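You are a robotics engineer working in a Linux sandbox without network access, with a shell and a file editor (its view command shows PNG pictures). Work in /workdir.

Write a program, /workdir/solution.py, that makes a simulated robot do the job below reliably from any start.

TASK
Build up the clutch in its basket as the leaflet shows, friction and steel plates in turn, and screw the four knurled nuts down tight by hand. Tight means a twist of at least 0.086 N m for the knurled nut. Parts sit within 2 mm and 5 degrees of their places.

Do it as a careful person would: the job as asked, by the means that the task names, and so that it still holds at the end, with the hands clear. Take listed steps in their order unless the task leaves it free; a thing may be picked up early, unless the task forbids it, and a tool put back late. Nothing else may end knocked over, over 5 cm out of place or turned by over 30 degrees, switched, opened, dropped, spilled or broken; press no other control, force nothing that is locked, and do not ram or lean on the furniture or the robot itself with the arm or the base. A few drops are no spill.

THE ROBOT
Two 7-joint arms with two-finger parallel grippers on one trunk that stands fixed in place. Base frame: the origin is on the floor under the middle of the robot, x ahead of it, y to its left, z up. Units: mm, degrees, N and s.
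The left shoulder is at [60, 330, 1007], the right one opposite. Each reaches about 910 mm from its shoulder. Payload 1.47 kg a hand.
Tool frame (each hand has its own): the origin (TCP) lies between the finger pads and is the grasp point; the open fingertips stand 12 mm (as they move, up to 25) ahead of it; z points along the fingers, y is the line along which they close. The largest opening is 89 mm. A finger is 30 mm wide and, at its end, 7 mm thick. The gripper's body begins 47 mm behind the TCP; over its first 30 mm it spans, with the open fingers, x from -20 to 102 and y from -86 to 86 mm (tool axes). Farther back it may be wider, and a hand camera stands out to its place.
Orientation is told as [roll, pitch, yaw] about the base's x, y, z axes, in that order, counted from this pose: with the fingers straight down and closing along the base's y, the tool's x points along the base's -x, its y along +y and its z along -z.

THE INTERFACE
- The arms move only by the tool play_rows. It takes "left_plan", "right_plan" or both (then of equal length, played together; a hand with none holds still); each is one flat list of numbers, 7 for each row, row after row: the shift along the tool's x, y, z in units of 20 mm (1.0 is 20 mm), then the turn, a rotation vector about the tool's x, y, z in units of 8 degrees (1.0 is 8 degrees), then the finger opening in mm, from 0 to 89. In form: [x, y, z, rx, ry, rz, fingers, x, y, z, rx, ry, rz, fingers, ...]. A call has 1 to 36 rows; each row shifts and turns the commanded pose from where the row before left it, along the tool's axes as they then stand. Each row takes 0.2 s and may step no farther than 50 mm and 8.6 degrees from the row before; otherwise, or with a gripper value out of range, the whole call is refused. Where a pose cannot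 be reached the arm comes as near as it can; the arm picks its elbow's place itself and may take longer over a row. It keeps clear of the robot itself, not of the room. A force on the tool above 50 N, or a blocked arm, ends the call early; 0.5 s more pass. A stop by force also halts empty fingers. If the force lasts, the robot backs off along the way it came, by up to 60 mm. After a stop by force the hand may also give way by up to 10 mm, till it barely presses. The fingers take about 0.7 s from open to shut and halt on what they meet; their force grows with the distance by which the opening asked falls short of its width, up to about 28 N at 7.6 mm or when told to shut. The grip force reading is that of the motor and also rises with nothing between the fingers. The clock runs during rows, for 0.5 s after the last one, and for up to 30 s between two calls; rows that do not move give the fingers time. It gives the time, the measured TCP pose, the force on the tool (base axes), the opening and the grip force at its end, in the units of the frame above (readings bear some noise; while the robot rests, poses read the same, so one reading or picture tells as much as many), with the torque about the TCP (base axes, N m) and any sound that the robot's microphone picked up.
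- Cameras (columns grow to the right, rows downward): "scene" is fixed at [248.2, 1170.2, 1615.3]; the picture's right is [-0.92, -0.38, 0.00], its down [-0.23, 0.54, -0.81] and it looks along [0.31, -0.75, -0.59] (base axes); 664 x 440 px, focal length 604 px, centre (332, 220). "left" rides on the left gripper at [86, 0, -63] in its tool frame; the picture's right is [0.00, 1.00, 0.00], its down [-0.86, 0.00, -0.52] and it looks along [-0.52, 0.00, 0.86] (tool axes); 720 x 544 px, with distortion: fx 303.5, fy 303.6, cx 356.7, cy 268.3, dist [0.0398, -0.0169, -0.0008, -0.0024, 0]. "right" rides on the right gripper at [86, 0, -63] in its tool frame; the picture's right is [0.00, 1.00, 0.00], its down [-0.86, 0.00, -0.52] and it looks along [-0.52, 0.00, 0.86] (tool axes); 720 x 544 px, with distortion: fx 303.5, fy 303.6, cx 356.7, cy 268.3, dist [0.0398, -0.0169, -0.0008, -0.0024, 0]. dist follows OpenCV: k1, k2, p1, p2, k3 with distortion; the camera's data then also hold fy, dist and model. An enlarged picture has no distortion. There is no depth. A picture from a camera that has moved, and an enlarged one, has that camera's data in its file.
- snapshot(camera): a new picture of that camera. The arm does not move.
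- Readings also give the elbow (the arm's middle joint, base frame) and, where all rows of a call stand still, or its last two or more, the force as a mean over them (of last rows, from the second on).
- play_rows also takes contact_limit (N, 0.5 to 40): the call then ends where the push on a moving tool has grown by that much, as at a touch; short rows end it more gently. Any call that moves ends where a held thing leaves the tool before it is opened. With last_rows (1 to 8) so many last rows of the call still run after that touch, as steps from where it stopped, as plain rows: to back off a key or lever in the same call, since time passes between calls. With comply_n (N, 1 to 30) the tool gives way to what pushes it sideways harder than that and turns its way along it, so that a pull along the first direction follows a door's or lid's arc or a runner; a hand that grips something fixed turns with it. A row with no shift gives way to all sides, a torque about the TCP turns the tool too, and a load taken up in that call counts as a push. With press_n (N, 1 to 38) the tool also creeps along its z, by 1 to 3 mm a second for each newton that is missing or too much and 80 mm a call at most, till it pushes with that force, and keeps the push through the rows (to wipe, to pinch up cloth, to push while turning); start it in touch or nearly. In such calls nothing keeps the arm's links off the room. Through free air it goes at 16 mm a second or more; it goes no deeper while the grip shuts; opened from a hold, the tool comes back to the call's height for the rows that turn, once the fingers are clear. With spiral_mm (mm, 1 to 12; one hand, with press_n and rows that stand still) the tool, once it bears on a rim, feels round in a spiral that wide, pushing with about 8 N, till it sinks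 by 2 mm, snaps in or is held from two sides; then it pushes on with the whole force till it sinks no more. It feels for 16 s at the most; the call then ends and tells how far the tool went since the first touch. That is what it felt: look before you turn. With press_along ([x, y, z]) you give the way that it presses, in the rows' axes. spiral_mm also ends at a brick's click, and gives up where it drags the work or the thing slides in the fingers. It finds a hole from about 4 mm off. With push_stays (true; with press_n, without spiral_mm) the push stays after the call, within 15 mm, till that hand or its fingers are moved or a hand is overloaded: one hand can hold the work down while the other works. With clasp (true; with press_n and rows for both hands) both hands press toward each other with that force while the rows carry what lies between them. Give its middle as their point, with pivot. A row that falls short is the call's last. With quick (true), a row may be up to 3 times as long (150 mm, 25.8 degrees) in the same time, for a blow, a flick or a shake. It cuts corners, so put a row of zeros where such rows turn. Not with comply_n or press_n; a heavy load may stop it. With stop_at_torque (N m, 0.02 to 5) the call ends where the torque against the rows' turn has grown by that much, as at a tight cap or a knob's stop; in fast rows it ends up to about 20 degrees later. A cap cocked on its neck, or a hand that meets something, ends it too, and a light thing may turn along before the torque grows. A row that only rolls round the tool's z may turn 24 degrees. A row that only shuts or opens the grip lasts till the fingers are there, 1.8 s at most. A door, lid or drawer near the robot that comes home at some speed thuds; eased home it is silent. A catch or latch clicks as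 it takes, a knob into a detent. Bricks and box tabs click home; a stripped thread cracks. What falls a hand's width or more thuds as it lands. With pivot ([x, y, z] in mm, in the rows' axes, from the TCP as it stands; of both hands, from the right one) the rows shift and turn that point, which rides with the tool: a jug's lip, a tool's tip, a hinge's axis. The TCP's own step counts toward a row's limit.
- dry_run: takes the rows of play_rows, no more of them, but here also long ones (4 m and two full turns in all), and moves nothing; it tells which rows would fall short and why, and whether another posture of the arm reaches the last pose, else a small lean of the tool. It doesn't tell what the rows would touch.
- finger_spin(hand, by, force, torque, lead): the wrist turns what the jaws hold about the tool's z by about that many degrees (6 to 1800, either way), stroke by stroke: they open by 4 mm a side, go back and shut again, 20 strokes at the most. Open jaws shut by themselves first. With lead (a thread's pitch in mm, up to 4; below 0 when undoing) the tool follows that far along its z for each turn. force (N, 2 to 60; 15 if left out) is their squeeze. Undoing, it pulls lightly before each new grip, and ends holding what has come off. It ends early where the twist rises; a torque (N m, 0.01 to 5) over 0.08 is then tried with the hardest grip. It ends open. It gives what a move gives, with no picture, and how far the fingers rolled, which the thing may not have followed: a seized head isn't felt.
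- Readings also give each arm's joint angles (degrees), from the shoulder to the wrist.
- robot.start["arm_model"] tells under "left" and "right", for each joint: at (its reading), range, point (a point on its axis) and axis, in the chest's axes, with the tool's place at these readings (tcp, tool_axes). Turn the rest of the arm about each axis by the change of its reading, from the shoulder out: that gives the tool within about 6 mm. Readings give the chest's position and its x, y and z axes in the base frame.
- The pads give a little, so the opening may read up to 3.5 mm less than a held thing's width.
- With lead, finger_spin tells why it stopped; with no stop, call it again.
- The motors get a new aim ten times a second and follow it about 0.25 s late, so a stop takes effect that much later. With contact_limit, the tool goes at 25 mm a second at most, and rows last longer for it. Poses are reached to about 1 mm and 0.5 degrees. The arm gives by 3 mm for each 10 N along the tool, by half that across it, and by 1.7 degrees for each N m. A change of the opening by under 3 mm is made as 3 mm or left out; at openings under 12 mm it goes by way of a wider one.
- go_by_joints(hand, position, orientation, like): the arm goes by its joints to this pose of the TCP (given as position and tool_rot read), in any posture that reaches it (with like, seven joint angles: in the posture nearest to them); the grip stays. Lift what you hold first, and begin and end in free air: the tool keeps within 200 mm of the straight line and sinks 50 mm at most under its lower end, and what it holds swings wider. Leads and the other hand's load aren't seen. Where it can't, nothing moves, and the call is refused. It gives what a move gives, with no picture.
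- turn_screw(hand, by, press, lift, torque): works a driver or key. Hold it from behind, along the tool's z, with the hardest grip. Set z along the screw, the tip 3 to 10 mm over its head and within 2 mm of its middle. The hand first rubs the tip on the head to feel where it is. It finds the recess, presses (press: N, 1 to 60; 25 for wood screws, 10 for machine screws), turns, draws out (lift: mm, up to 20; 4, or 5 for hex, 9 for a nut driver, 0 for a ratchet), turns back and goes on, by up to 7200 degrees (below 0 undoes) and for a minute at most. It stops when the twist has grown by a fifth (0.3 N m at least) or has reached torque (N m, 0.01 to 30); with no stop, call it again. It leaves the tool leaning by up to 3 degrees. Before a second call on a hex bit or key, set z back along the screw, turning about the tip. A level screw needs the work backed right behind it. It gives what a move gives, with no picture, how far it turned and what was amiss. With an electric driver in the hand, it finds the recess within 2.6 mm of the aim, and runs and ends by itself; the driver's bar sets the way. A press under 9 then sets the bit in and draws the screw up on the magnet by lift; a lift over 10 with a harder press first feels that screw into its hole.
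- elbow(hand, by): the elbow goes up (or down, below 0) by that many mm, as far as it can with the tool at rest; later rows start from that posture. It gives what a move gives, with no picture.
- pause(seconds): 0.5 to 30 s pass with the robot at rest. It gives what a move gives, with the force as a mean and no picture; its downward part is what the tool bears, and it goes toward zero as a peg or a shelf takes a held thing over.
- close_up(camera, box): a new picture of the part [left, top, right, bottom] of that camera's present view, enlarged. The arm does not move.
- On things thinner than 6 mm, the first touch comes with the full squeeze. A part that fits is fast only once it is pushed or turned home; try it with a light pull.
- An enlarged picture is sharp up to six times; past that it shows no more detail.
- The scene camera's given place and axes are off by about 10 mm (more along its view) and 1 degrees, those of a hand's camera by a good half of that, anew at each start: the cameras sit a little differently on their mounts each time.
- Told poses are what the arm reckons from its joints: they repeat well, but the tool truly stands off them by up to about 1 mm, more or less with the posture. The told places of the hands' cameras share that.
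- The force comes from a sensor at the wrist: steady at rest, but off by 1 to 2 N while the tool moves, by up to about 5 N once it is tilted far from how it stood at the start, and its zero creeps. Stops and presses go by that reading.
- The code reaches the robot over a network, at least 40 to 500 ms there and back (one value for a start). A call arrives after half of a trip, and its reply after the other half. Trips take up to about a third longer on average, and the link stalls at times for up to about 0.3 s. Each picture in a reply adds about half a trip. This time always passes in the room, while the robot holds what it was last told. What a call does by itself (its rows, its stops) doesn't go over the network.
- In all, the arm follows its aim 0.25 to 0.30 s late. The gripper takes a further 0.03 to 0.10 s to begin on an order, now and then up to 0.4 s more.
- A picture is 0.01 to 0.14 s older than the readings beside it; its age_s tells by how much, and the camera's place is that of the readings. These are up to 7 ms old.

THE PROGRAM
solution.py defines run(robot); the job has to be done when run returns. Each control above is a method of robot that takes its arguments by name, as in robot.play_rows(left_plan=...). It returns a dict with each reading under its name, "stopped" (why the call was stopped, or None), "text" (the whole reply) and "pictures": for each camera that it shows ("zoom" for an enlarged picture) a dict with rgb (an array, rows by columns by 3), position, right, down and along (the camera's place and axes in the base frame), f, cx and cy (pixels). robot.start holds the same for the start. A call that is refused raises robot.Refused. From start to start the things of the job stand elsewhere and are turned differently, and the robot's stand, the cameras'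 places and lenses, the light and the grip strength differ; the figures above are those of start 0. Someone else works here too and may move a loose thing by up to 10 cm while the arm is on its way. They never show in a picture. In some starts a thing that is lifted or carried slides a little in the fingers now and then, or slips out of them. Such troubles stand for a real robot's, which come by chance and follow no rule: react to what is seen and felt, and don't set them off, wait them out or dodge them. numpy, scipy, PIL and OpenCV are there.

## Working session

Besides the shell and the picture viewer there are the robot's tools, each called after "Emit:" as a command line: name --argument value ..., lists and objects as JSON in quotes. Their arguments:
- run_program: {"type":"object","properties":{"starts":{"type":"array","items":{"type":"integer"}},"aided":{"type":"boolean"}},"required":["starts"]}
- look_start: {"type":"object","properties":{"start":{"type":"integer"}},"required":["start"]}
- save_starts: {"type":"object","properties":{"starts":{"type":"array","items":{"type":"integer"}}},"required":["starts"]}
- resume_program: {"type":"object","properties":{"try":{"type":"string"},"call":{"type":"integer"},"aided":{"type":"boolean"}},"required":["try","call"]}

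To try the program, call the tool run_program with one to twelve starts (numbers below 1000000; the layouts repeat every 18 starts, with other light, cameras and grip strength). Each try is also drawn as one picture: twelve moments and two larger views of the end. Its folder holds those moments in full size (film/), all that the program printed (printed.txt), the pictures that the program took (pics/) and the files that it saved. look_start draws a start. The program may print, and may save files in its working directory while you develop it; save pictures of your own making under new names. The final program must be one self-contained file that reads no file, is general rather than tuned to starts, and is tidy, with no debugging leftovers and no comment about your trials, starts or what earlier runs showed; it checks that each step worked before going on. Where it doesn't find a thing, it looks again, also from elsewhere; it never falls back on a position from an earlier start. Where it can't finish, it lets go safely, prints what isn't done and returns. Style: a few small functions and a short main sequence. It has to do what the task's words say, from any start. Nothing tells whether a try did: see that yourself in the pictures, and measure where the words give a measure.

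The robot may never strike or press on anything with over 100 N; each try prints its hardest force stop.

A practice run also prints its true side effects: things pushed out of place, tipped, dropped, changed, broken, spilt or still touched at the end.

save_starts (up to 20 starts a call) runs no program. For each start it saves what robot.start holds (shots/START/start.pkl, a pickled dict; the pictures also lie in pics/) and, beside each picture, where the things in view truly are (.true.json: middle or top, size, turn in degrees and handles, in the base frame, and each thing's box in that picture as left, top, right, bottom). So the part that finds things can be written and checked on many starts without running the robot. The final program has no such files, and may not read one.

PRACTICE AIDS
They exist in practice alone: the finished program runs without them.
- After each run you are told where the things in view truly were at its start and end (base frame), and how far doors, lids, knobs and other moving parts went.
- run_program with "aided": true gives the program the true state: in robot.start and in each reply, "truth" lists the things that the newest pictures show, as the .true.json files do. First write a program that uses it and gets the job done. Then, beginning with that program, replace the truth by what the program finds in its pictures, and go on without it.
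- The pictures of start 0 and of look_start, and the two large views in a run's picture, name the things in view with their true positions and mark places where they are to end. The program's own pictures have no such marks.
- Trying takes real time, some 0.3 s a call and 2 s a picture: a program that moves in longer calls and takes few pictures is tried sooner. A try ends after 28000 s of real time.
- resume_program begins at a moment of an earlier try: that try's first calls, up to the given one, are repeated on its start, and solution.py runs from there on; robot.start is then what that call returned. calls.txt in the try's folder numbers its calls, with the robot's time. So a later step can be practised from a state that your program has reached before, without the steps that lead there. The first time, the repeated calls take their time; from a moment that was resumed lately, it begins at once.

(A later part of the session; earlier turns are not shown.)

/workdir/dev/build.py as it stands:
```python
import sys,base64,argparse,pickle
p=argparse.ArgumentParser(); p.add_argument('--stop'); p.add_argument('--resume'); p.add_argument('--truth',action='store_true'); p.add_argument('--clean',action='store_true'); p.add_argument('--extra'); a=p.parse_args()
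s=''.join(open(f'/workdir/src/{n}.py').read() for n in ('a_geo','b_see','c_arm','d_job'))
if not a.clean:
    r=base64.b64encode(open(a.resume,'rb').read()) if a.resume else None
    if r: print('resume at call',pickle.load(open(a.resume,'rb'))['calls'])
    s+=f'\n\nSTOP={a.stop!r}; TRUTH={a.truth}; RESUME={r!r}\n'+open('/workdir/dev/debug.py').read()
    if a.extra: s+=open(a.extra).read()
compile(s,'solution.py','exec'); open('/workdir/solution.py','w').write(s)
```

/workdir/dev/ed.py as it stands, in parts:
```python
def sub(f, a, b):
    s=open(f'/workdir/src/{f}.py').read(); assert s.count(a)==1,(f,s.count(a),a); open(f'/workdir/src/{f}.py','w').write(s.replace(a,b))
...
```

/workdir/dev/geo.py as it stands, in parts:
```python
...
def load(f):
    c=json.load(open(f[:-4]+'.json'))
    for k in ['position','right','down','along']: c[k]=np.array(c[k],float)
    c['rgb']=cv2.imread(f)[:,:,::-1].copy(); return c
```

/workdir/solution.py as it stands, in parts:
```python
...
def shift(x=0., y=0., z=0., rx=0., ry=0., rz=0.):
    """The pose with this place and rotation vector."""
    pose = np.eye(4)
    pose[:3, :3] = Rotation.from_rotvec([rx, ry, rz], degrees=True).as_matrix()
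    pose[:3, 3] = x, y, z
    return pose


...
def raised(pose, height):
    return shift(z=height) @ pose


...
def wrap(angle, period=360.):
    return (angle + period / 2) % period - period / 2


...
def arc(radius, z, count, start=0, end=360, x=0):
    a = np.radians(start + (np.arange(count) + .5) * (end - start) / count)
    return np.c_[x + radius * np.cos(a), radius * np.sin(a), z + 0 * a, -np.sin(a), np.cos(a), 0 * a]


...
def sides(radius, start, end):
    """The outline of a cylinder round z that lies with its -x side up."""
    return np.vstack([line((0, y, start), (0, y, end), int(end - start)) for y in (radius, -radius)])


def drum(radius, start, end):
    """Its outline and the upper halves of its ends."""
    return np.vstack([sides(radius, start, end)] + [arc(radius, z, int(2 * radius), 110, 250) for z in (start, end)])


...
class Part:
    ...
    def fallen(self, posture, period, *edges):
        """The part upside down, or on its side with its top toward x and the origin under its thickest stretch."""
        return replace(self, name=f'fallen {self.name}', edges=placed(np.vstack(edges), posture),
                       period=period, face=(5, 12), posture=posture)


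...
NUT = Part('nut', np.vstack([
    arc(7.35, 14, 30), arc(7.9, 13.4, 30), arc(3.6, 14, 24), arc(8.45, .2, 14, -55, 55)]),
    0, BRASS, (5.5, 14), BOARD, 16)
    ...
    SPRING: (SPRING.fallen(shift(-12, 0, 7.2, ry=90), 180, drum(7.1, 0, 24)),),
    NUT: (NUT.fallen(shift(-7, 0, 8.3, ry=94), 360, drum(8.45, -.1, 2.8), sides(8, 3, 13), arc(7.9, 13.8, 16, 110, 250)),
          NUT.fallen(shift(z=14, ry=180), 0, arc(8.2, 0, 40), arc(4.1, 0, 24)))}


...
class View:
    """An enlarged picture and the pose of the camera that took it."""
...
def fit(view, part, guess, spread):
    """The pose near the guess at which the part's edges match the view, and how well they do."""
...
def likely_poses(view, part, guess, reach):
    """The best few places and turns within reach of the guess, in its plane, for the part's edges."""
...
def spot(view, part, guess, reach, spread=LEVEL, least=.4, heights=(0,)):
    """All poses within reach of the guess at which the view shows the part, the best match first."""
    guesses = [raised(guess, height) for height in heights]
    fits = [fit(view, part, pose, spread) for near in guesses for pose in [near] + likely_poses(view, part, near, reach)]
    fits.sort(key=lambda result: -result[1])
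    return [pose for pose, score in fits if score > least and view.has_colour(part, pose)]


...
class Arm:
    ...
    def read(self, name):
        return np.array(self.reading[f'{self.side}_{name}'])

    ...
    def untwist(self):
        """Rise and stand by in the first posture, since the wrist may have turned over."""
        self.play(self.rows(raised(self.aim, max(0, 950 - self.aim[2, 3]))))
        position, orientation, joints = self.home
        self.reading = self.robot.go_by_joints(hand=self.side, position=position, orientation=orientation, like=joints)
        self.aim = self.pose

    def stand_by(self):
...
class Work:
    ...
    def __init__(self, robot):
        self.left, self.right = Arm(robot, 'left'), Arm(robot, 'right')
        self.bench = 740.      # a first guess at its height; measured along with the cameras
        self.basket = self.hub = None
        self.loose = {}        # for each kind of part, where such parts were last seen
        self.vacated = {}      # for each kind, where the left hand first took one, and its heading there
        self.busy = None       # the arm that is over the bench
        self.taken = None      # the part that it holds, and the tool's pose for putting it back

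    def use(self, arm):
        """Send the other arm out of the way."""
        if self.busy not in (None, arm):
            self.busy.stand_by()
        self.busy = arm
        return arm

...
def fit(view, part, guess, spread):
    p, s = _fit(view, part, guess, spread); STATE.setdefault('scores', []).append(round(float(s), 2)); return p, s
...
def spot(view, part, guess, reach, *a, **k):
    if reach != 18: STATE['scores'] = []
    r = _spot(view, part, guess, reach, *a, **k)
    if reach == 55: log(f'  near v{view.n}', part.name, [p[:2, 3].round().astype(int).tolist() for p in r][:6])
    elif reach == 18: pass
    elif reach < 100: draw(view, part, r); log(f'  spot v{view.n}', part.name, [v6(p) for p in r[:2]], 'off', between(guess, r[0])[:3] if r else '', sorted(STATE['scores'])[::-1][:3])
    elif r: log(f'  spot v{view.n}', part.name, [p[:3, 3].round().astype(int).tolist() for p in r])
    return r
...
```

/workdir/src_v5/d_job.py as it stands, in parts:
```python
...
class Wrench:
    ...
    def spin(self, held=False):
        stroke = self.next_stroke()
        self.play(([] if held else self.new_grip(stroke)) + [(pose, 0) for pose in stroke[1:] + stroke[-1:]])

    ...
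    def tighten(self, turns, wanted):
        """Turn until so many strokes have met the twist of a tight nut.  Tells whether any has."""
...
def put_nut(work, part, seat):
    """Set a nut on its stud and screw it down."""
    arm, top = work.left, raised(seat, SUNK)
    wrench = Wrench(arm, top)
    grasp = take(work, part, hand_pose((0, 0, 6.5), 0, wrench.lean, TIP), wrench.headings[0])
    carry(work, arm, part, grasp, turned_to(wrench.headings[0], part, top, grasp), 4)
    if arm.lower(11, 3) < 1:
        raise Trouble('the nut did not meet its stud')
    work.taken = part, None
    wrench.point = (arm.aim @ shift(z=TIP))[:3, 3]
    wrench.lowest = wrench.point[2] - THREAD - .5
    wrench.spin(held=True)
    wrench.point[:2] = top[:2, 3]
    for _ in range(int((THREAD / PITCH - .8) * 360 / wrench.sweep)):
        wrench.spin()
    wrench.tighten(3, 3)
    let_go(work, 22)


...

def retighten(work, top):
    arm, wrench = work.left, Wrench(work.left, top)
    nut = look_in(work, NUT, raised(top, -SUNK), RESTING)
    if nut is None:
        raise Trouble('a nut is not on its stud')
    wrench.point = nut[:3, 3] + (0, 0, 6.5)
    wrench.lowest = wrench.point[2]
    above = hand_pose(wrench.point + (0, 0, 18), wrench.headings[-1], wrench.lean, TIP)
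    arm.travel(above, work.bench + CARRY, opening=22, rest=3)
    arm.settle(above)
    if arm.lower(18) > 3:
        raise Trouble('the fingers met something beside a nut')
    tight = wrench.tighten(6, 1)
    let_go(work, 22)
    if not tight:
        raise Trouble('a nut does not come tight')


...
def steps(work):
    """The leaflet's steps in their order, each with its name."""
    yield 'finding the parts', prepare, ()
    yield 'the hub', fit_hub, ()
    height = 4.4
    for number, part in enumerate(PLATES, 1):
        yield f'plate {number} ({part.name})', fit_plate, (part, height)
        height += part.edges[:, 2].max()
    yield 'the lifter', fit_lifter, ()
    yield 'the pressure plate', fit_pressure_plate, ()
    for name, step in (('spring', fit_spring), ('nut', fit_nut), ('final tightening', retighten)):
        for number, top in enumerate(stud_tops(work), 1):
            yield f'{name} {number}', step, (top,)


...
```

```bash
cd /workdir && cat src/b_see.py
```

```text
# ---------------------------------------------------------------- seeing

# How far a fit may depart from its guess: x, y, z and the turns about them.
RESTING = (5, 5, .02, .01, .01, 5)
LEVEL = (5, 5, 5, .01, .01, 5)
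FREE = (5, 5, 5, 5, 5, 5)


class View:
    """An enlarged picture and the pose of the camera that took it."""

    def __init__(self, picture, mount):
        u, _, vt = np.linalg.svd(np.column_stack([picture[axis] for axis in ('right', 'down', 'along')]))
        self.told = shift(*picture['position'])
        self.told[:3, :3] = u @ vt
        self.pose = self.told @ mount
        self.focal, self.centre = picture['f'], np.array([picture['cx'], picture['cy']])
        self.rgb = picture['rgb']
        self.image = cv2.GaussianBlur(16 * np.sqrt(self.rgb.astype(np.float32)), (0, 0), .8)

    def pixels(self, points):
        q = (points - self.pose[:3, 3]) @ self.pose[:3, :3]
        return self.centre + self.focal * q[..., :2] / np.maximum(q[..., 2:], 1)

    def sample(self, pixels):
        at = pixels.astype(np.float32)
        return cv2.remap(self.image, at[..., 0], at[..., 1], cv2.INTER_LINEAR, borderMode=cv2.BORDER_REPLICATE)

    def shows(self, pixels):
        return ((pixels > 3) & (pixels < np.array(self.image.shape[1::-1]) - 4)).all(-1)

    def from_above(self, pose, half, step):
        """The square round a pose in its own plane, as if seen from straight above."""
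        span = np.arange(-half, half + 1) * step
        pixels = self.pixels(pose[:3, 3] + span[:, None, None] * pose[:3, 1] + span[:, None] * pose[:3, 0])
        return self.sample(pixels), self.shows(pixels)

    def nearest_edges(self, edges, reach):
        """For each sample: the pixel of the edge within reach, the edge's normal and its weight."""
        at = self.pixels(edges[:, :3])
        along = self.pixels(edges[:, :3] + .1 * edges[:, 3:]) - at
        along /= norm(along, axis=1, keepdims=True) + 1e-9
        normal = along @ [[0, 1], [-1, 0]]
        offsets = np.arange(-reach - 2, reach + 2.1, .5)
        across = at[:, None] + offsets[:, None] * normal[:, None]
        profile = np.mean([self.sample(across + k * along[:, None]) for k in (-2, 0, 2)], axis=0)
        slope = norm(profile[:, 2:] - profile[:, :-2], axis=-1)
        before, here, after, offsets = slope[:, :-2], slope[:, 1:-1], slope[:, 2:], offsets[2:-2]
        merit = (here >= after) * (here > before) * here / (here + 10) * np.exp(-(offsets / reach) ** 2)
        best = np.arange(len(at)), merit.argmax(1)
        bend = np.minimum(before[best] - 2 * here[best] + after[best], -1e-6)
        offset = offsets[best[1]] + np.clip((before[best] - after[best]) / bend / 4, -.25, .25)
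        weight = self.shows(at) * (merit[best] > 0) * np.clip((here[best] - 2) / 8, 0, 1)
        return at + offset[:, None] * normal, normal, weight

    def has_colour(self, part, pose):
        ring = self.pixels(placed(arc(*part.face, 60), pose)[None, :, :3])
        rgb = np.median((self.sample(ring)[0] / 16) ** 2, axis=0)
        hue, saturation, _ = cv2.cvtColor(rgb[None, None] / 255, cv2.COLOR_RGB2HSV)[0, 0]
        if rgb[1] > 205 and part.colour in (BRASS, DARK):    # of the small parts, only brass glares
            return part.colour == BRASS
        return part.colour[0] <= hue <= part.colour[1] and part.colour[2] <= saturation <= part.colour[3]

    def clutter(self, pose, half):
        """From above, at 1 mm a pixel: 0 where the bench is bare, 1 where something less green lies on it."""
        image, _ = self.from_above(pose, half, 1.)
        redness = np.log((image[..., 0] + 8) / (image[..., 1] + 8))
        return np.clip((redness - np.median(redness)) / .05 - .7, 0, 1)

    def patches(self, part, middle, reach):
        """The places within reach where a small patch, compared with the bench, has a small part's colour."""
        image, shown = self.from_above(middle, reach, 1.)
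        r, g, b = np.moveaxis(2 * np.log((image + 1) / np.median(image[shown], axis=0)), 2, 0)
        mask = np.float32(shown & {LIFTER: (g < -.35) & (r - g < .3) & (b - g > .08),
                                   SPRING: (g - r > .2) & (g - b > .15),
                                   NUT: (g - b > .55) & (r - g > .1)}[part])
        share = cv2.GaussianBlur(mask, (0, 0), 4) - cv2.GaussianBlur(mask, (0, 0), 12)
        rows, columns = np.nonzero((share == maximum_filter(share, 27)) & (share > .3))
        return [middle @ shift(c - reach, r - reach) for r, c in zip(rows, columns)]

    def facing(self, pose):
        """The turn about its z after which the pose's x points toward the camera."""
        x, y = (inv(pose) @ self.pose)[:2, 3]
        return shift(rz=np.degrees(np.arctan2(y, x)))


def solve(model, spread, reaches):
    """The numbers x for which the (view, edges) pairs of model(x) match, and the share that does."""
    x, stiffness = np.zeros(len(spread)), np.diag(1 / np.square(spread))

    def misses(x):
        return np.concatenate([((view.pixels(edges[:, :3]) - pixel) * normal).sum(1)
                               for (view, edges), (pixel, normal, _) in zip(model(x), seen)])

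    for reach in reaches:
        seen = [view.nearest_edges(edges, reach) for view, edges in model(x)]
        weight, miss, step = np.concatenate([s[2] for s in seen]), misses(x), np.zeros(len(x))
        slope = np.column_stack([(misses(x + 1e-3 * e) - miss) / 1e-3 for e in np.eye(len(x))])
        for _ in range(6):
            weighted = slope.T * weight / (1 + ((miss + slope @ step) / (reach / 4)) ** 2)
            step = -np.linalg.solve(weighted @ slope + stiffness, weighted @ miss + stiffness @ x)
        x = x + step
    return x, np.mean((abs(misses(x)) < 1.2) * weight)


def fit(view, part, guess, spread):
    """The pose near the guess at which the part's edges match the view, and how well they do."""
    turn = np.eye(4)
    if not part.period:
        turn, spread = view.facing(guess), (*spread[:5], .01)
    x, score = solve(lambda x: [(view, placed(part.edges, guess @ turn @ shift(*x)))], spread, (10, 7, 5, 4, 3, 2, 2))
    return guess @ turn @ shift(*x) @ inv(turn), score


def edge_field(image, shown):
    """Each pixel's edge direction, as cosine and sine of twice its angle, weak where it is faint."""
    image = cv2.GaussianBlur(image, (0, 0), .7)
    dx, dy = cv2.Sobel(image, -1, 1, 0), cv2.Sobel(image, -1, 0, 1)
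    field = np.dstack([(dy * dy - dx * dx).sum(2), -2 * (dx * dy).sum(2)])
    field *= (shown / ((dx * dx + dy * dy).sum(2) + 1200))[..., None]
    return cv2.GaussianBlur(field, (0, 0), .8)


def likely_poses(view, part, guess, reach):
    """The best few places and turns within reach of the guess, in its plane, for the part's edges."""
    step = max(part.radius / 50, reach / 300 if part.period else min(.3, reach / 40))
    size, span = int(part.radius / step) + 2, int(reach / step) + 1
    levels = 4 * np.round(part.edges[:, 2] / 4)
    turns = np.arange(0, part.period or 1, 3 if part.radius > 30 else 6)
    match = 0
    for level in np.unique(levels) if part.period else [levels.max()]:
        edges = part.edges[levels == level]
        field = edge_field(*view.from_above(guess @ shift(z=edges[:, 2].mean()), size + span, step))
        stencils = np.zeros((len(turns), 2 * size + 1, 2 * size + 1, 2), np.float32)
        for stencil, turn in zip(stencils, turns):
            x, y, _, dx, dy, _ = placed(edges, shift(rz=turn)).T
            cells = tuple(np.round(np.array([y, x]) / step).astype(int) + size)
            np.add.at(stencil, cells, np.c_[dx * dx - dy * dy, 2 * dx * dy] / len(part.edges))
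        match = match + np.array([cv2.matchTemplate(field, stencil, cv2.TM_CCORR) for stencil in stencils])
    best = match.max(0)
    rows, columns = np.nonzero((best == maximum_filter(best, size)) & (best > .15))
    return [guess @ shift((c - span) * step, (r - span) * step, rz=wrap(turns[match[:, r, c].argmax()], part.period or 1))
            for _, r, c in sorted(zip(-best[rows, columns], rows, columns))[:16]]


def spot(view, part, guess, reach, spread=LEVEL, least=.4, heights=(0,)):
    """All poses within reach of the guess at which the view shows the part, the best match first."""
    guesses = [raised(guess, height) for height in heights]
    fits = [fit(view, part, pose, spread) for near in guesses for pose in [near] + likely_poses(view, part, near, reach)]
    fits.sort(key=lambda result: -result[1])
    return [pose for pose, score in fits if score > least and view.has_colour(part, pose)]


def find_mount(views, poses, part):
    """The camera's true pose relative to its told one, from several views of one part."""
    in_camera = [inv(view.pose) @ pose for view, pose in zip(views, poses)]
    leeway = np.array([6, 6, 6, .7, .7, .7])

    def scatter(x):
        places = np.array([(view.told @ shift(*x) @ seen)[:3, 3] for view, seen in zip(views, in_camera)])
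        return np.r_[(places - places.mean(0)).ravel() / .3, x / leeway]

    mount = shift(*least_squares(scatter, np.zeros(6), loss='soft_l1').x)
    pose = views[-1].told @ mount @ in_camera[-1]
    pose = shift(*pose[:3, 3], rz=yaw_of(pose))

    def model(x):
        for view in views:
            view.pose = view.told @ mount @ shift(*x[:6])
        return [(view, placed(part.edges, pose @ shift(*x[6:]))) for view in views]

    x, score = solve(model, (*leeway, *LEVEL), (8, 6, 4, 3, 2, 2))
    return mount @ shift(*x[:6]), pose @ shift(*x[6:]), score
```

```bash
cd /workdir && python3 - <<'EOF'
exec(open('/workdir/dev/ed.py').read())
sub('d_job', '''def retighten(work, top):
    arm, wrench''', '''def retighten(work, top):
    """Go over a nut again: it comes home only once the others bear their share of the springs' load."""
    arm, wrench''')
sub('d_job', '''    tight = wrench.tighten(6, 1)
''', '''    wrench.spin()
    wrench.spin()
    tight = wrench.tighten(6, 1)
''')
sub('d_job', '''    wrench.tighten(3, 3)
''', '''    wrench.tighten(3, 2)
''')
sub('d_job', '''    for name, step in (('spring', fit_spring), ('nut', fit_nut), ('final tightening', retighten)):
''', '''    rounds = {'spring': fit_spring, 'nut': fit_nut, 'tightening nut': retighten, 'checking nut': retighten}
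    for name, step in rounds.items():
''')
EOF
diff src/d_job.py src_v5/d_job.py; python3 dev/build.py --clean; awk 'length>120{print FILENAME": "FNR": "length}' solution.py; python3 -m pyflakes solution.py 2>&1 | head; cat dev/ed.py
```

```text
577c577
<     wrench.tighten(3, 2)
---
>     wrench.tighten(3, 3)
586d585
<     """Go over a nut again: it comes home only once the others bear their share of the springs' load."""
598,599d596
<     wrench.spin()
<     wrench.spin()
630,631c627
<     rounds = {'spring': fit_spring, 'nut': fit_nut, 'tightening nut': retighten, 'checking nut': retighten}
<     for name, step in rounds.items():
---
>     for name, step in (('spring', fit_spring), ('nut', fit_nut), ('final tightening', retighten)):
solution.py: 164: 121
solution.py: 309: 122
solution.py: 316: 121
python3.13: No module named pyflakes
def sub(f, a, b):
    s=open(f'/workdir/src/{f}.py').read(); assert s.count(a)==1,(f,s.count(a),a); open(f'/workdir/src/{f}.py','w').write(s.replace(a,b))
def cut(f, start, end, new):
    """replace from start (inclusive) up to end (exclusive)"""
    s=open(f'/workdir/src/{f}.py').read(); i=s.index(start); j=s.index(end,i+1) if end else len(s)
    open(f'/workdir/src/{f}.py','w').write(s[:i]+new+s[j:])
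```

```bash
cd /workdir && python3 - <<'EOF'
exec(open('/workdir/dev/ed.py').read())
sub('a_geo', '''    NUT: (NUT.fallen(shift(-7, 0, 8.3, ry=94), 360, drum(8.45, -.1, 2.8), sides(8, 3, 13), arc(7.9, 13.8, 16, 110, 250)),
''', '''    NUT: (NUT.fallen(shift(-7, 0, 8.3, ry=94), 360,
                     drum(8.45, -.1, 2.8), sides(8, 3, 13), arc(7.9, 13.8, 16, 110, 250)),
''')
sub('b_see', '''    return [guess @ shift((c - span) * step, (r - span) * step, rz=wrap(turns[match[:, r, c].argmax()], part.period or 1))
''', '''    turn = wrap(turns[match.argmax(0)], part.period or 1)
    return [guess @ shift((c - span) * step, (r - span) * step, rz=turn[r, c])
''')
sub('b_see', '''    guesses = [raised(guess, height) for height in heights]
    fits = [fit(view, part, pose, spread) for near in guesses for pose in [near] + likely_poses(view, part, near, reach)]
''', '''    guesses = [raised(guess, height) for height in heights]
    starts = [pose for near in guesses for pose in [near] + likely_poses(view, part, near, reach)]
    fits = [fit(view, part, start, spread) for start in starts]
''')
sub('c_arm', '''        self.reading = self.robot.go_by_joints(hand=self.side, position=position, orientation=orientation, like=joints)
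        self.aim = self.pose
''', '''        with suppress(self.robot.Refused):
            self.reading = self.robot.go_by_joints(
                hand=self.side, position=position, orientation=orientation, like=joints)
            self.aim = self.pose
''')
sub('d_job', '''        self.busy = None       # the arm that is over the bench''', '''        self.busy = self.left  # the arm that may be over the bench''')
sub('d_job', '''        if self.busy not in (None, arm):''', '''        if arm is not self.busy:''')
EOF
python3 dev/build.py --clean; awk 'length>120{print FILENAME": "FNR": "length}' solution.py
cat > dev/same.py <<'EOF'
import pickle, glob, numpy as np, cv2, types, sys
def load(d):
    m = types.ModuleType('m' + d); sys.modules[m.__name__] = m
    exec(''.join(open(f'/workdir/{d}/{n}.py').read() for n in ('a_geo','b_see','c_arm','d_job')), m.__dict__); return m
out = []
for m in (load('src'), load('src_v5')):
    res = []
    for n in (17, 18, 19):
        d = pickle.load(open(f'/workdir/runs/035_start46/v{n:03d}.pkl', 'rb')); rgb = cv2.imread(f'/workdir/runs/035_start46/v{n:03d}.jpg')[:, :, ::-1]
        T = d['told']; v = m.View(dict(right=T[:3,0], down=T[:3,1], along=T[:3,2], position=T[:3,3], f=d['focal'], cx=d['centre'][0], cy=d['centre'][1], rgb=rgb), np.linalg.inv(T) @ d['pose'])
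        mid = m.shift(*d['pose'][:2, 3], 740)
        for p in (m.BASKET, *m.LOOSE):
            res += m.spot(v, p, m.raised(mid, p.rest), 220, m.LEVEL if p.radius > 30 else m.RESTING, .5)
    out.append(np.array(res))
print(out[0].shape, out[1].shape, abs(out[0] - out[1]).max())
EOF
python3 dev/same.py; mkdir -p src_v6; cp src/*.py src_v6/
```

```text
(42, 4, 4) (42, 4, 4) 0.0
```

Emit:
run_program --starts '[52,53,54,55,56,57,58,59,60,61,62,63]'

```text
start 52: the program ran to its end; ended at 1809 s after 817 calls; force stops 0; side effects: none; picture: runs/040_start52/film.png
truly, at the start (base frame, mm): clutch hub middle [615.0, 223.0, 769.0], turned -70.0 degrees; friction plate middle [604.0, 365.0, 751.0], turned -66.0 degrees; steel plate middle [679.0, -52.0, 750.0], turned -100.0 degrees; friction plate middle [601.0, 505.0, 751.0], turned -66.0 degrees; steel plate middle [639.0, -186.0, 750.0], turned -86.0 degrees; friction plate middle [748.0, 368.0, 751.0], turned -66.0 degrees; steel plate middle [817.0, -94.0, 750.0], turned -72.0 degrees; friction plate middle [745.0, 508.0, 751.0], turned -66.0 degrees; pressure plate middle [776.0, -228.0, 760.0], turned -97.0 degrees; clutch lifter middle [615.0, 88.0, 755.0], turned -90.0 degrees; clutch spring middle [615.0, 48.0, 770.0], turned -90.0 degrees; clutch spring middle [659.0, 128.0, 770.0], turned -90.0 degrees; clutch spring middle [659.0, 88.0, 770.0], turned -90.0 degrees; clutch spring middle [659.0, 48.0, 770.0], turned -90.0 degrees; knurled nut middle [571.0, 128.0, 765.0], turned 180.0 degrees; knurled nut middle [571.0, 88.0, 765.0], turned 180.0 degrees
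truly, at the end (base frame, mm): clutch hub middle [785.0, 160.0, 805.0], turned -92.0 degrees; friction plate middle [785.0, 160.0, 782.0], turned -46.0 degrees; steel plate middle [785.0, 160.0, 784.0], turned -92.0 degrees; friction plate middle [785.0, 160.0, 786.0], turned -46.0 degrees; steel plate middle [785.0, 160.0, 789.0], turned -60.0 degrees; friction plate middle [785.0, 159.0, 791.0], turned -45.0 degrees; steel plate middle [785.0, 160.0, 794.0], turned -61.0 degrees; friction plate middle [785.0, 160.0, 796.0], turned -46.0 degrees; pressure plate middle [785.0, 160.0, 809.0], turned -91.0 degrees; clutch lifter middle [785.0, 159.0, 795.0], turned -60.0 degrees; clutch spring middle [804.0, 142.0, 815.0], turned -96.0 degrees; clutch spring middle [768.0, 178.0, 815.0], turned -94.0 degrees; clutch spring middle [804.0, 177.0, 815.0], turned -93.0 degrees; clutch spring middle [767.0, 143.0, 815.0], turned -94.0 degrees; knurled nut middle [802.0, 141.0, 834.0], turned 116.0 degrees; knurled nut middle [767.0, 143.0, 834.0], turned 76.0 degrees
Trying again: the fingers did not close on the nut.

start 53: the program ran to its end; ended at 1953 s after 787 calls; force stops 0; side effects: none; picture: runs/040_start53/film.png
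truly, at the start (base frame, mm): clutch hub middle [640.0, 225.0, 769.0], turned -85.0 degrees; friction plate middle [621.0, 369.0, 751.0], turned -67.0 degrees; steel plate middle [591.0, -73.0, 750.0], turned -83.0 degrees; friction plate middle [621.0, 509.0, 751.0], turned -67.0 degrees; steel plate middle [591.0, -213.0, 750.0], turned -69.0 degrees; friction plate middle [765.0, 370.0, 751.0], turned -67.0 degrees; steel plate middle [735.0, -73.0, 750.0], turned -55.0 degrees; friction plate middle [765.0, 510.0, 751.0], turned -67.0 degrees; pressure plate middle [735.0, -213.0, 760.0], turned -80.0 degrees; clutch lifter middle [612.0, 78.0, 755.0], turned -89.0 degrees; clutch spring middle [613.0, 38.0, 770.0], turned -89.0 degrees; clutch spring middle [655.0, 119.0, 770.0], turned -89.0 degrees; clutch spring middle [656.0, 79.0, 770.0], turned -89.0 degrees; clutch spring middle [657.0, 39.0, 770.0], turned -89.0 degrees; knurled nut middle [567.0, 118.0, 765.0], turned -179.0 degrees; knurled nut middle [568.0, 78.0, 765.0], turned -179.0 degrees
truly, at the end (base frame, mm): clutch hub middle [785.0, 160.0, 805.0], turned -92.0 degrees; friction plate middle [785.0, 160.0, 782.0], turned -46.0 degrees; steel plate middle [785.0, 160.0, 784.0], turned -90.0 degrees; friction plate middle [785.0, 160.0, 786.0], turned -46.0 degrees; steel plate middle [785.0, 159.0, 789.0], turned -61.0 degrees; friction plate middle [785.0, 160.0, 791.0], turned -46.0 degrees; steel plate middle [785.0, 159.0, 794.0], turned -60.0 degrees; friction plate middle [785.0, 160.0, 796.0], turned -46.0 degrees; pressure plate middle [785.0, 160.0, 809.0], turned -91.0 degrees; clutch lifter middle [785.0, 159.0, 795.0], turned -59.0 degrees; clutch spring middle [804.0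, 142.0, 815.0], turned -97.0 degrees; clutch spring middle [769.0, 178.0, 815.0], turned -96.0 degrees; clutch spring middle [803.0, 178.0, 815.0], turned -94.0 degrees; clutch spring middle [766.0, 144.0, 815.0], turned -97.0 degrees; knurled nut middle [802.0, 141.0, 834.0], turned 117.0 degrees; knurled nut middle [768.0, 178.0, 834.0], turned 75.0 degrees

start 54: the program ran to its end; ended at 1697 s after 839 calls; force stops 0; side effects: none; picture: runs/040_start54/film.png
truly, at the start (base frame, mm): clutch hub middle [611.0, 217.0, 769.0], turned -83.0 degrees; friction plate middle [602.0, 371.0, 751.0], turned -72.0 degrees; steel plate middle [618.0, -57.0, 750.0], turned -90.0 degrees; friction plate middle [612.0, 511.0, 751.0], turned -72.0 degrees; steel plate middle [602.0, -196.0, 750.0], turned -76.0 degrees; friction plate middle [745.0, 360.0, 751.0], turned -72.0 degrees; steel plate middle [761.0, -74.0, 750.0], turned -62.0 degrees; friction plate middle [755.0, 500.0, 751.0], turned -72.0 degrees; pressure plate middle [745.0, -213.0, 760.0], turned -87.0 degrees; clutch lifter middle [653.0, 83.0, 755.0], turned -88.0 degrees; clutch spring middle [654.0, 43.0, 770.0], turned -88.0 degrees; clutch spring middle [695.0, 125.0, 770.0], turned -88.0 degrees; clutch spring middle [697.0, 85.0, 770.0], turned -88.0 degrees; clutch spring middle [698.0, 45.0, 770.0], turned -88.0 degrees; knurled nut middle [607.0, 122.0, 765.0], turned -178.0 degrees; knurled nut middle [609.0, 82.0, 765.0], turned -178.0 degrees
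truly, at the end (base frame, mm): clutch hub middle [785.0, 160.0, 805.0], turned -92.0 degrees; friction plate middle [785.0, 160.0, 782.0], turned -91.0 degrees; steel plate middle [785.0, 160.0, 784.0], turned -91.0 degrees; friction plate middle [785.0, 160.0, 786.0], turned -91.0 degrees; steel plate middle [785.0, 160.0, 789.0], turned -60.0 degrees; friction plate middle [785.0, 160.0, 791.0], turned -91.0 degrees; steel plate middle [785.0, 160.0, 794.0], turned -60.0 degrees; friction plate middle [785.0, 160.0, 796.0], turned -91.0 degrees; pressure plate middle [785.0, 160.0, 809.0], turned -91.0 degrees; clutch lifter middle [785.0, 160.0, 795.0], turned -58.0 degrees; clutch spring middle [803.0, 143.0, 815.0], turned -92.0 degrees; clutch spring middle [768.0, 178.0, 815.0], turned -96.0 degrees; clutch spring middle [802.0, 179.0, 815.0], turned -94.0 degrees; clutch spring middle [766.0, 144.0, 815.0], turned -95.0 degrees; knurled nut middle [802.0, 142.0, 834.0], turned 118.0 degrees; knurled nut middle [768.0, 178.0, 834.0], turned 76.0 degrees

start 55: the program ran to its end; ended at 1717 s after 769 calls; force stops 0; side effects: none; picture: runs/040_start55/film.png
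truly, at the start (base frame, mm): clutch hub middle [610.0, 224.0, 769.0], turned -74.0 degrees; friction plate middle [618.0, 362.0, 751.0], turned -68.0 degrees; steel plate middle [684.0, -59.0, 750.0], turned -102.0 degrees; friction plate middle [618.0, 502.0, 751.0], turned -68.0 degrees; steel plate middle [639.0, -192.0, 750.0], turned -88.0 degrees; friction plate middle [762.0, 362.0, 751.0], turned -68.0 degrees; steel plate middle [820.0, -105.0, 750.0], turned -74.0 degrees; friction plate middle [762.0, 502.0, 751.0], turned -68.0 degrees; pressure plate middle [776.0, -238.0, 760.0], turned -99.0 degrees; clutch lifter middle [638.0, 80.0, 755.0], turned -85.0 degrees; clutch spring middle [642.0, 40.0, 770.0], turned -85.0 degrees; clutch spring middle [678.0, 124.0, 770.0], turned -85.0 degrees; clutch spring middle [682.0, 84.0, 770.0], turned -85.0 degrees; clutch spring middle [686.0, 45.0, 770.0], turned -85.0 degrees; knurled nut middle [590.0, 116.0, 765.0], turned -175.0 degrees; knurled nut middle [594.0, 76.0, 765.0], turned -175.0 degrees
truly, at the end (base frame, mm): clutch hub middle [785.0, 160.0, 805.0], turned -91.0 degrees; friction plate middle [785.0, 160.0, 781.0], turned -91.0 degrees; steel plate middle [785.0, 159.0, 784.0], turned -90.0 degrees; friction plate middle [785.0, 159.0, 786.0], turned -45.0 degrees; steel plate middle [785.0, 160.0, 789.0], turned -60.0 degrees; friction plate middle [785.0, 160.0, 791.0], turned -45.0 degrees; steel plate middle [785.0, 160.0, 794.0], turned -61.0 degrees; friction plate middle [785.0, 160.0, 796.0], turned -46.0 degrees; pressure plate middle [785.0, 160.0, 809.0], turned -91.0 degrees; clutch lifter middle [785.0, 160.0, 795.0], turned -55.0 degrees; clutch spring middle [803.0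, 143.0, 815.0], turned -89.0 degrees; clutch spring middle [768.0, 179.0, 815.0], turned -94.0 degrees; clutch spring middle [803.0, 178.0, 815.0], turned -93.0 degrees; clutch spring middle [767.0, 144.0, 815.0], turned -91.0 degrees; knurled nut middle [803.0, 142.0, 834.0], turned 122.0 degrees; knurled nut middle [768.0, 178.0, 834.0], turned 77.0 degrees

start 56: the program ran to its end; ended at 1885 s after 788 calls; force stops 0; side effects: none; picture: runs/040_start56/film.png
truly, at the start (base frame, mm): clutch hub middle [608.0, 218.0, 769.0], turned -72.0 degrees; friction plate middle [618.0, 362.0, 751.0], turned -68.0 degrees; steel plate middle [644.0, -65.0, 750.0], turned -88.0 degrees; friction plate middle [618.0, 502.0, 751.0], turned -68.0 degrees; steel plate middle [632.0, -205.0, 750.0], turned -74.0 degrees; friction plate middle [762.0, 362.0, 751.0], turned -68.0 degrees; steel plate middle [788.0, -78.0, 750.0], turned -60.0 degrees; friction plate middle [762.0, 502.0, 751.0], turned -68.0 degrees; pressure plate middle [775.0, -218.0, 760.0], turned -85.0 degrees; clutch lifter middle [607.0, 71.0, 755.0], turned -90.0 degrees; clutch spring middle [607.0, 31.0, 770.0], turned -90.0 degrees; clutch spring middle [651.0, 111.0, 770.0], turned -90.0 degrees; clutch spring middle [651.0, 71.0, 770.0], turned -90.0 degrees; clutch spring middle [651.0, 31.0, 770.0], turned -90.0 degrees; knurled nut middle [563.0, 111.0, 765.0], turned -180.0 degrees; knurled nut middle [563.0, 71.0, 765.0], turned -180.0 degrees
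truly, at the end (base frame, mm): clutch hub middle [785.0, 160.0, 805.0], turned -92.0 degrees; friction plate middle [785.0, 160.0, 782.0], turned -46.0 degrees; steel plate middle [785.0, 160.0, 784.0], turned -91.0 degrees; friction plate middle [785.0, 160.0, 786.0], turned -91.0 degrees; steel plate middle [785.0, 160.0, 789.0], turned -61.0 degrees; friction plate middle [785.0, 160.0, 791.0], turned -46.0 degrees; steel plate middle [785.0, 160.0, 794.0], turned -60.0 degrees; friction plate middle [785.0, 160.0, 796.0], turned -46.0 degrees; pressure plate middle [785.0, 160.0, 809.0], turned -91.0 degrees; clutch lifter middle [785.0, 159.0, 795.0], turned -60.0 degrees; clutch spring middle [802.0, 143.0, 815.0], turned -95.0 degrees; clutch spring middle [768.0, 177.0, 815.0], turned -93.0 degrees; clutch spring middle [803.0, 177.0, 815.0], turned -95.0 degrees; clutch spring middle [767.0, 142.0, 815.0], turned -97.0 degrees; knurled nut middle [802.0, 141.0, 834.0], turned 116.0 degrees; knurled nut middle [768.0, 178.0, 834.0], turned 82.0 degrees

start 57: the program ran to its end; ended at 1748 s after 808 calls; force stops 0; side effects: none; picture: runs/040_start57/film.png
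truly, at the start (base frame, mm): clutch hub middle [604.0, 206.0, 769.0], turned -68.0 degrees; friction plate middle [612.0, 371.0, 751.0], turned -66.0 degrees; steel plate middle [656.0, -77.0, 750.0], turned -92.0 degrees; friction plate middle [609.0, 511.0, 751.0], turned -66.0 degrees; steel plate middle [634.0, -215.0, 750.0], turned -78.0 degrees; friction plate middle [756.0, 374.0, 751.0], turned -66.0 degrees; steel plate middle [798.0, -99.0, 750.0], turned -64.0 degrees; friction plate middle [753.0, 514.0, 751.0], turned -66.0 degrees; pressure plate middle [776.0, -237.0, 760.0], turned -89.0 degrees; clutch lifter middle [652.0, 64.0, 755.0], turned -87.0 degrees; clutch spring middle [654.0, 25.0, 770.0], turned -87.0 degrees; clutch spring middle [694.0, 107.0, 770.0], turned -87.0 degrees; clutch spring middle [696.0, 67.0, 770.0], turned -87.0 degrees; clutch spring middle [698.0, 27.0, 770.0], turned -87.0 degrees; knurled nut middle [606.0, 102.0, 765.0], turned -177.0 degrees; knurled nut middle [608.0, 62.0, 765.0], turned -177.0 degrees
truly, at the end (base frame, mm): clutch hub middle [785.0, 160.0, 805.0], turned -92.0 degrees; friction plate middle [785.0, 160.0, 782.0], turned -46.0 degrees; steel plate middle [785.0, 160.0, 784.0], turned -91.0 degrees; friction plate middle [785.0, 160.0, 786.0], turned -46.0 degrees; steel plate middle [785.0, 160.0, 789.0], turned -60.0 degrees; friction plate middle [785.0, 160.0, 791.0], turned -46.0 degrees; steel plate middle [785.0, 159.0, 794.0], turned -61.0 degrees; friction plate middle [785.0, 160.0, 796.0], turned -46.0 degrees; pressure plate middle [785.0, 160.0, 809.0], turned -91.0 degrees; clutch lifter middle [785.0, 160.0, 795.0], turned -57.0 degrees; clutch spring middle [803.0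, 142.0, 815.0], turned -93.0 degrees; clutch spring middle [767.0, 177.0, 815.0], turned -90.0 degrees; clutch spring middle [803.0, 177.0, 815.0], turned -94.0 degrees; clutch spring middle [766.0, 144.0, 815.0], turned -97.0 degrees; knurled nut middle [802.0, 141.0, 834.0], turned 118.0 degrees; knurled nut middle [768.0, 178.0, 834.0], turned 75.0 degrees

start 58: the program ran to its end; ended at 1679 s after 808 calls; force stops 0; side effects: none; picture: runs/040_start58/film.png
truly, at the start (base frame, mm): clutch hub middle [619.0, 213.0, 769.0], turned -75.0 degrees; friction plate middle [667.0, 366.0, 751.0], turned -64.0 degrees; steel plate middle [590.0, -79.0, 750.0], turned -80.0 degrees; friction plate middle [659.0, 506.0, 751.0], turned -64.0 degrees; steel plate middle [597.0, -219.0, 750.0], turned -66.0 degrees; friction plate middle [811.0, 374.0, 751.0], turned -64.0 degrees; steel plate middle [734.0, -72.0, 750.0], turned -52.0 degrees; friction plate middle [803.0, 514.0, 751.0], turned -64.0 degrees; pressure plate middle [741.0, -212.0, 760.0], turned -77.0 degrees; clutch lifter middle [599.0, 77.0, 755.0], turned -88.0 degrees; clutch spring middle [600.0, 37.0, 770.0], turned -88.0 degrees; clutch spring middle [642.0, 118.0, 770.0], turned -88.0 degrees; clutch spring middle [643.0, 78.0, 770.0], turned -88.0 degrees; clutch spring middle [644.0, 38.0, 770.0], turned -88.0 degrees; knurled nut middle [554.0, 115.0, 765.0], turned -178.0 degrees; knurled nut middle [555.0, 76.0, 765.0], turned -178.0 degrees
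truly, at the end (base frame, mm): clutch hub middle [785.0, 160.0, 805.0], turned -92.0 degrees; friction plate middle [785.0, 160.0, 782.0], turned -46.0 degrees; steel plate middle [785.0, 160.0, 784.0], turned -91.0 degrees; friction plate middle [785.0, 160.0, 786.0], turned -46.0 degrees; steel plate middle [785.0, 160.0, 789.0], turned -61.0 degrees; friction plate middle [785.0, 160.0, 791.0], turned -46.0 degrees; steel plate middle [785.0, 160.0, 794.0], turned -61.0 degrees; friction plate middle [785.0, 160.0, 796.0], turned -46.0 degrees; pressure plate middle [785.0, 160.0, 809.0], turned -91.0 degrees; clutch lifter middle [785.0, 160.0, 795.0], turned -58.0 degrees; clutch spring middle [802.0, 141.0, 815.0], turned -94.0 degrees; clutch spring middle [768.0, 178.0, 815.0], turned -96.0 degrees; clutch spring middle [802.0, 177.0, 815.0], turned -95.0 degrees; clutch spring middle [766.0, 144.0, 815.0], turned -98.0 degrees; knurled nut middle [802.0, 142.0, 834.0], turned 117.0 degrees; knurled nut middle [767.0, 143.0, 834.0], turned 92.0 degrees
Trying again: the fingers did not close on the nut.

start 59: the program ran to its end; ended at 1716 s after 849 calls; force stops 0; side effects: none; picture: runs/040_start59/film.png
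truly, at the start (base frame, mm): clutch hub middle [615.0, 223.0, 769.0], turned -70.0 degrees; friction plate middle [618.0, 362.0, 751.0], turned -68.0 degrees; steel plate middle [635.0, -87.0, 750.0], turned -83.0 degrees; friction plate middle [618.0, 502.0, 751.0], turned -68.0 degrees; steel plate middle [635.0, -227.0, 750.0], turned -69.0 degrees; friction plate middle [762.0, 362.0, 751.0], turned -68.0 degrees; steel plate middle [779.0, -87.0, 750.0], turned -55.0 degrees; friction plate middle [762.0, 502.0, 751.0], turned -68.0 degrees; pressure plate middle [779.0, -227.0, 760.0], turned -80.0 degrees; clutch lifter middle [617.0, 70.0, 755.0], turned -95.0 degrees; clutch spring middle [614.0, 30.0, 770.0], turned -95.0 degrees; clutch spring middle [665.0, 106.0, 770.0], turned -95.0 degrees; clutch spring middle [661.0, 66.0, 770.0], turned -95.0 degrees; clutch spring middle [658.0, 26.0, 770.0], turned -95.0 degrees; knurled nut middle [577.0, 114.0, 765.0], turned 175.0 degrees; knurled nut middle [574.0, 74.0, 765.0], turned 175.0 degrees
truly, at the end (base frame, mm): clutch hub middle [785.0, 160.0, 805.0], turned -91.0 degrees; friction plate middle [785.0, 160.0, 781.0], turned -91.0 degrees; steel plate middle [785.0, 160.0, 784.0], turned -91.0 degrees; friction plate middle [785.0, 160.0, 786.0], turned -46.0 degrees; steel plate middle [785.0, 160.0, 789.0], turned -62.0 degrees; friction plate middle [785.0, 160.0, 791.0], turned -45.0 degrees; steel plate middle [785.0, 159.0, 794.0], turned -62.0 degrees; friction plate middle [785.0, 160.0, 796.0], turned -46.0 degrees; pressure plate middle [785.0, 160.0, 809.0], turned -91.0 degrees; clutch lifter middle [785.0, 160.0, 795.0], turned -117.0 degrees; clutch spring middle [802.0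, 142.0, 815.0], turned -97.0 degrees; clutch spring middle [769.0, 176.0, 815.0], turned -94.0 degrees; clutch spring middle [802.0, 178.0, 815.0], turned -93.0 degrees; clutch spring middle [766.0, 143.0, 815.0], turned -97.0 degrees; knurled nut middle [803.0, 142.0, 834.0], turned 122.0 degrees; knurled nut middle [768.0, 178.0, 834.0], turned 78.0 degrees

start 60: the program ran to its end; ended at 1701 s after 781 calls; force stops 0; side effects: none; picture: runs/040_start60/film.png
truly, at the start (base frame, mm): clutch hub middle [615.0, 223.0, 769.0], turned -70.0 degrees; friction plate middle [618.0, 362.0, 751.0], turned -68.0 degrees; steel plate middle [619.0, -49.0, 750.0], turned -86.0 degrees; friction plate middle [618.0, 502.0, 751.0], turned -68.0 degrees; steel plate middle [613.0, -188.0, 750.0], turned -72.0 degrees; friction plate middle [762.0, 362.0, 751.0], turned -68.0 degrees; steel plate middle [763.0, -56.0, 750.0], turned -58.0 degrees; friction plate middle [762.0, 502.0, 751.0], turned -68.0 degrees; pressure plate middle [756.0, -196.0, 760.0], turned -83.0 degrees; clutch lifter middle [615.0, 88.0, 755.0], turned -90.0 degrees; clutch spring middle [615.0, 48.0, 770.0], turned -90.0 degrees; clutch spring middle [659.0, 128.0, 770.0], turned -90.0 degrees; clutch spring middle [659.0, 88.0, 770.0], turned -90.0 degrees; clutch spring middle [659.0, 48.0, 770.0], turned -90.0 degrees; knurled nut middle [571.0, 128.0, 765.0], turned 180.0 degrees; knurled nut middle [571.0, 88.0, 765.0], turned 180.0 degrees
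truly, at the end (base frame, mm): clutch hub middle [785.0, 160.0, 805.0], turned -92.0 degrees; friction plate middle [785.0, 160.0, 782.0], turned -91.0 degrees; steel plate middle [785.0, 160.0, 784.0], turned -91.0 degrees; friction plate middle [785.0, 160.0, 786.0], turned -91.0 degrees; steel plate middle [785.0, 159.0, 789.0], turned -60.0 degrees; friction plate middle [785.0, 160.0, 791.0], turned -46.0 degrees; steel plate middle [785.0, 160.0, 794.0], turned -60.0 degrees; friction plate middle [785.0, 160.0, 796.0], turned -46.0 degrees; pressure plate middle [785.0, 160.0, 809.0], turned -91.0 degrees; clutch lifter middle [785.0, 160.0, 795.0], turned -60.0 degrees; clutch spring middle [803.0, 142.0, 815.0], turned -96.0 degrees; clutch spring middle [768.0, 177.0, 815.0], turned -94.0 degrees; clutch spring middle [803.0, 176.0, 815.0], turned -94.0 degrees; clutch spring middle [767.0, 143.0, 815.0], turned -93.0 degrees; knurled nut middle [802.0, 141.0, 834.0], turned 116.0 degrees; knurled nut middle [768.0, 178.0, 834.0], turned 70.0 degrees

start 61: the program ran to its end; ended at 1740 s after 781 calls; force stops 0; side effects: none; picture: runs/040_start61/film.png
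truly, at the start (base frame, mm): clutch hub middle [615.0, 223.0, 769.0], turned -70.0 degrees; friction plate middle [618.0, 362.0, 751.0], turned -68.0 degrees; steel plate middle [630.0, -59.0, 750.0], turned -84.0 degrees; friction plate middle [618.0, 502.0, 751.0], turned -68.0 degrees; steel plate middle [628.0, -199.0, 750.0], turned -70.0 degrees; friction plate middle [762.0, 362.0, 751.0], turned -68.0 degrees; steel plate middle [774.0, -61.0, 750.0], turned -56.0 degrees; friction plate middle [762.0, 502.0, 751.0], turned -68.0 degrees; pressure plate middle [772.0, -201.0, 760.0], turned -81.0 degrees; clutch lifter middle [589.0, 77.0, 755.0], turned -92.0 degrees; clutch spring middle [588.0, 37.0, 770.0], turned -92.0 degrees; clutch spring middle [635.0, 116.0, 770.0], turned -92.0 degrees; clutch spring middle [633.0, 76.0, 770.0], turned -92.0 degrees; clutch spring middle [632.0, 36.0, 770.0], turned -92.0 degrees; knurled nut middle [547.0, 119.0, 765.0], turned 178.0 degrees; knurled nut middle [545.0, 79.0, 765.0], turned 178.0 degrees
truly, at the end (base frame, mm): clutch hub middle [785.0, 160.0, 805.0], turned -91.0 degrees; friction plate middle [785.0, 160.0, 782.0], turned -91.0 degrees; steel plate middle [785.0, 160.0, 784.0], turned -90.0 degrees; friction plate middle [785.0, 160.0, 787.0], turned -45.0 degrees; steel plate middle [785.0, 160.0, 789.0], turned -61.0 degrees; friction plate middle [785.0, 160.0, 791.0], turned -45.0 degrees; steel plate middle [785.0, 159.0, 794.0], turned -60.0 degrees; friction plate middle [785.0, 160.0, 796.0], turned -45.0 degrees; pressure plate middle [786.0, 160.0, 809.0], turned -91.0 degrees; clutch lifter middle [785.0, 160.0, 795.0], turned -60.0 degrees; clutch spring middle [803.0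, 141.0, 815.0], turned -96.0 degrees; clutch spring middle [768.0, 177.0, 815.0], turned -94.0 degrees; clutch spring middle [803.0, 177.0, 815.0], turned -93.0 degrees; clutch spring middle [767.0, 143.0, 815.0], turned -95.0 degrees; knurled nut middle [803.0, 142.0, 834.0], turned 115.0 degrees; knurled nut middle [768.0, 178.0, 834.0], turned 97.0 degrees

start 62: the program ran to its end; ended at 1786 s after 826 calls; force stops 0; side effects: none; picture: runs/040_start62/film.png
truly, at the start (base frame, mm): clutch hub middle [607.0, 218.0, 769.0], turned -72.0 degrees; friction plate middle [618.0, 362.0, 751.0], turned -68.0 degrees; steel plate middle [676.0, -61.0, 750.0], turned -101.0 degrees; friction plate middle [618.0, 502.0, 751.0], turned -68.0 degrees; steel plate middle [632.0, -194.0, 750.0], turned -87.0 degrees; friction plate middle [762.0, 362.0, 751.0], turned -68.0 degrees; steel plate middle [813.0, -106.0, 750.0], turned -73.0 degrees; friction plate middle [762.0, 502.0, 751.0], turned -68.0 degrees; pressure plate middle [769.0, -239.0, 760.0], turned -98.0 degrees; clutch lifter middle [620.0, 75.0, 755.0], turned -91.0 degrees; clutch spring middle [619.0, 35.0, 770.0], turned -91.0 degrees; clutch spring middle [665.0, 114.0, 770.0], turned -91.0 degrees; clutch spring middle [664.0, 74.0, 770.0], turned -91.0 degrees; clutch spring middle [663.0, 34.0, 770.0], turned -91.0 degrees; knurled nut middle [577.0, 116.0, 765.0], turned 179.0 degrees; knurled nut middle [576.0, 76.0, 765.0], turned 179.0 degrees
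truly, at the end (base frame, mm): clutch hub middle [785.0, 160.0, 805.0], turned -92.0 degrees; friction plate middle [785.0, 160.0, 782.0], turned -91.0 degrees; steel plate middle [785.0, 160.0, 784.0], turned -91.0 degrees; friction plate middle [785.0, 160.0, 786.0], turned -91.0 degrees; steel plate middle [785.0, 160.0, 789.0], turned -61.0 degrees; friction plate middle [785.0, 160.0, 791.0], turned -91.0 degrees; friction plate middle [785.0, 160.0, 796.0], turned -46.0 degrees; pressure plate middle [785.0, 160.0, 809.0], turned -91.0 degrees; clutch lifter middle [785.0, 160.0, 795.0], turned -61.0 degrees; clutch spring middle [802.0, 142.0, 815.0], turned -93.0 degrees; clutch spring middle [768.0, 178.0, 815.0], turned -95.0 degrees; clutch spring middle [803.0, 177.0, 815.0], turned -94.0 degrees; clutch spring middle [767.0, 144.0, 815.0], turned -107.0 degrees; knurled nut middle [802.0, 141.0, 834.0], turned 115.0 degrees; knurled nut middle [768.0, 178.0, 834.0], turned 67.0 degrees; knurled nut middle [803.0, 177.0, 834.0], turned 80.0 degrees
Trying again: the fingers did not close on the spring.

start 63: the program ran to its end; ended at 2367 s after 1116 calls; force stops 0; side effects: none; picture: runs/040_start63/film.png
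truly, at the start (base frame, mm): clutch hub middle [615.0, 223.0, 769.0], turned -70.0 degrees; friction plate middle [611.0, 368.0, 751.0], turned -70.0 degrees; steel plate middle [637.0, -58.0, 750.0], turned -95.0 degrees; friction plate middle [617.0, 508.0, 751.0], turned -70.0 degrees; steel plate middle [608.0, -195.0, 750.0], turned -81.0 degrees; friction plate middle [755.0, 362.0, 751.0], turned -70.0 degrees; steel plate middle [778.0, -87.0, 750.0], turned -67.0 degrees; friction plate middle [761.0, 502.0, 751.0], turned -70.0 degrees; pressure plate middle [749.0, -224.0, 760.0], turned -92.0 degrees; clutch lifter middle [615.0, 88.0, 755.0], turned -90.0 degrees; clutch spring middle [615.0, 48.0, 770.0], turned -90.0 degrees; clutch spring middle [659.0, 128.0, 770.0], turned -90.0 degrees; clutch spring middle [659.0, 88.0, 770.0], turned -90.0 degrees; clutch spring middle [659.0, 48.0, 770.0], turned -90.0 degrees; knurled nut middle [571.0, 128.0, 765.0], turned 180.0 degrees; knurled nut middle [571.0, 88.0, 765.0], turned 180.0 degrees
truly, at the end (base frame, mm): clutch hub middle [785.0, 160.0, 805.0], turned -92.0 degrees; friction plate middle [785.0, 160.0, 782.0], turned -46.0 degrees; steel plate middle [785.0, 160.0, 784.0], turned -91.0 degrees; friction plate middle [785.0, 160.0, 786.0], turned -46.0 degrees; steel plate middle [785.0, 160.0, 789.0], turned -61.0 degrees; friction plate middle [785.0, 160.0, 791.0], turned -46.0 degrees; friction plate middle [785.0, 160.0, 796.0], turned -46.0 degrees; pressure plate middle [785.0, 160.0, 809.0], turned -92.0 degrees; clutch lifter middle [785.0, 159.0, 795.0], turned -59.0 degrees; clutch spring middle [803.0, 141.0, 815.0], turned -98.0 degrees; clutch spring middle [769.0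, 178.0, 815.0], turned -99.0 degrees; clutch spring middle [803.0, 176.0, 815.0], turned -96.0 degrees; clutch spring middle [767.0, 143.0, 815.0], turned -98.0 degrees; knurled nut middle [802.0, 141.0, 834.0], turned 116.0 degrees; knurled nut middle [767.0, 143.0, 834.0], turned 90.0 degrees; knurled nut middle [768.0, 178.0, 834.0], turned 87.0 degrees
Trying again: the fingers did not close on the nut.
```

```bash
cd /workdir; for d in runs/040_start*; do echo "== $d"; cat $d/printed.txt; done
```

```text
== runs/040_start52
Trying again: the fingers did not close on the nut.
== runs/040_start53
== runs/040_start54
== runs/040_start55
== runs/040_start56
== runs/040_start57
== runs/040_start58
Trying again: the fingers did not close on the nut.
== runs/040_start59
== runs/040_start60
== runs/040_start61
== runs/040_start62
Trying again: the fingers did not close on the spring.
== runs/040_start63
Trying again: the fingers did not close on the nut.
```

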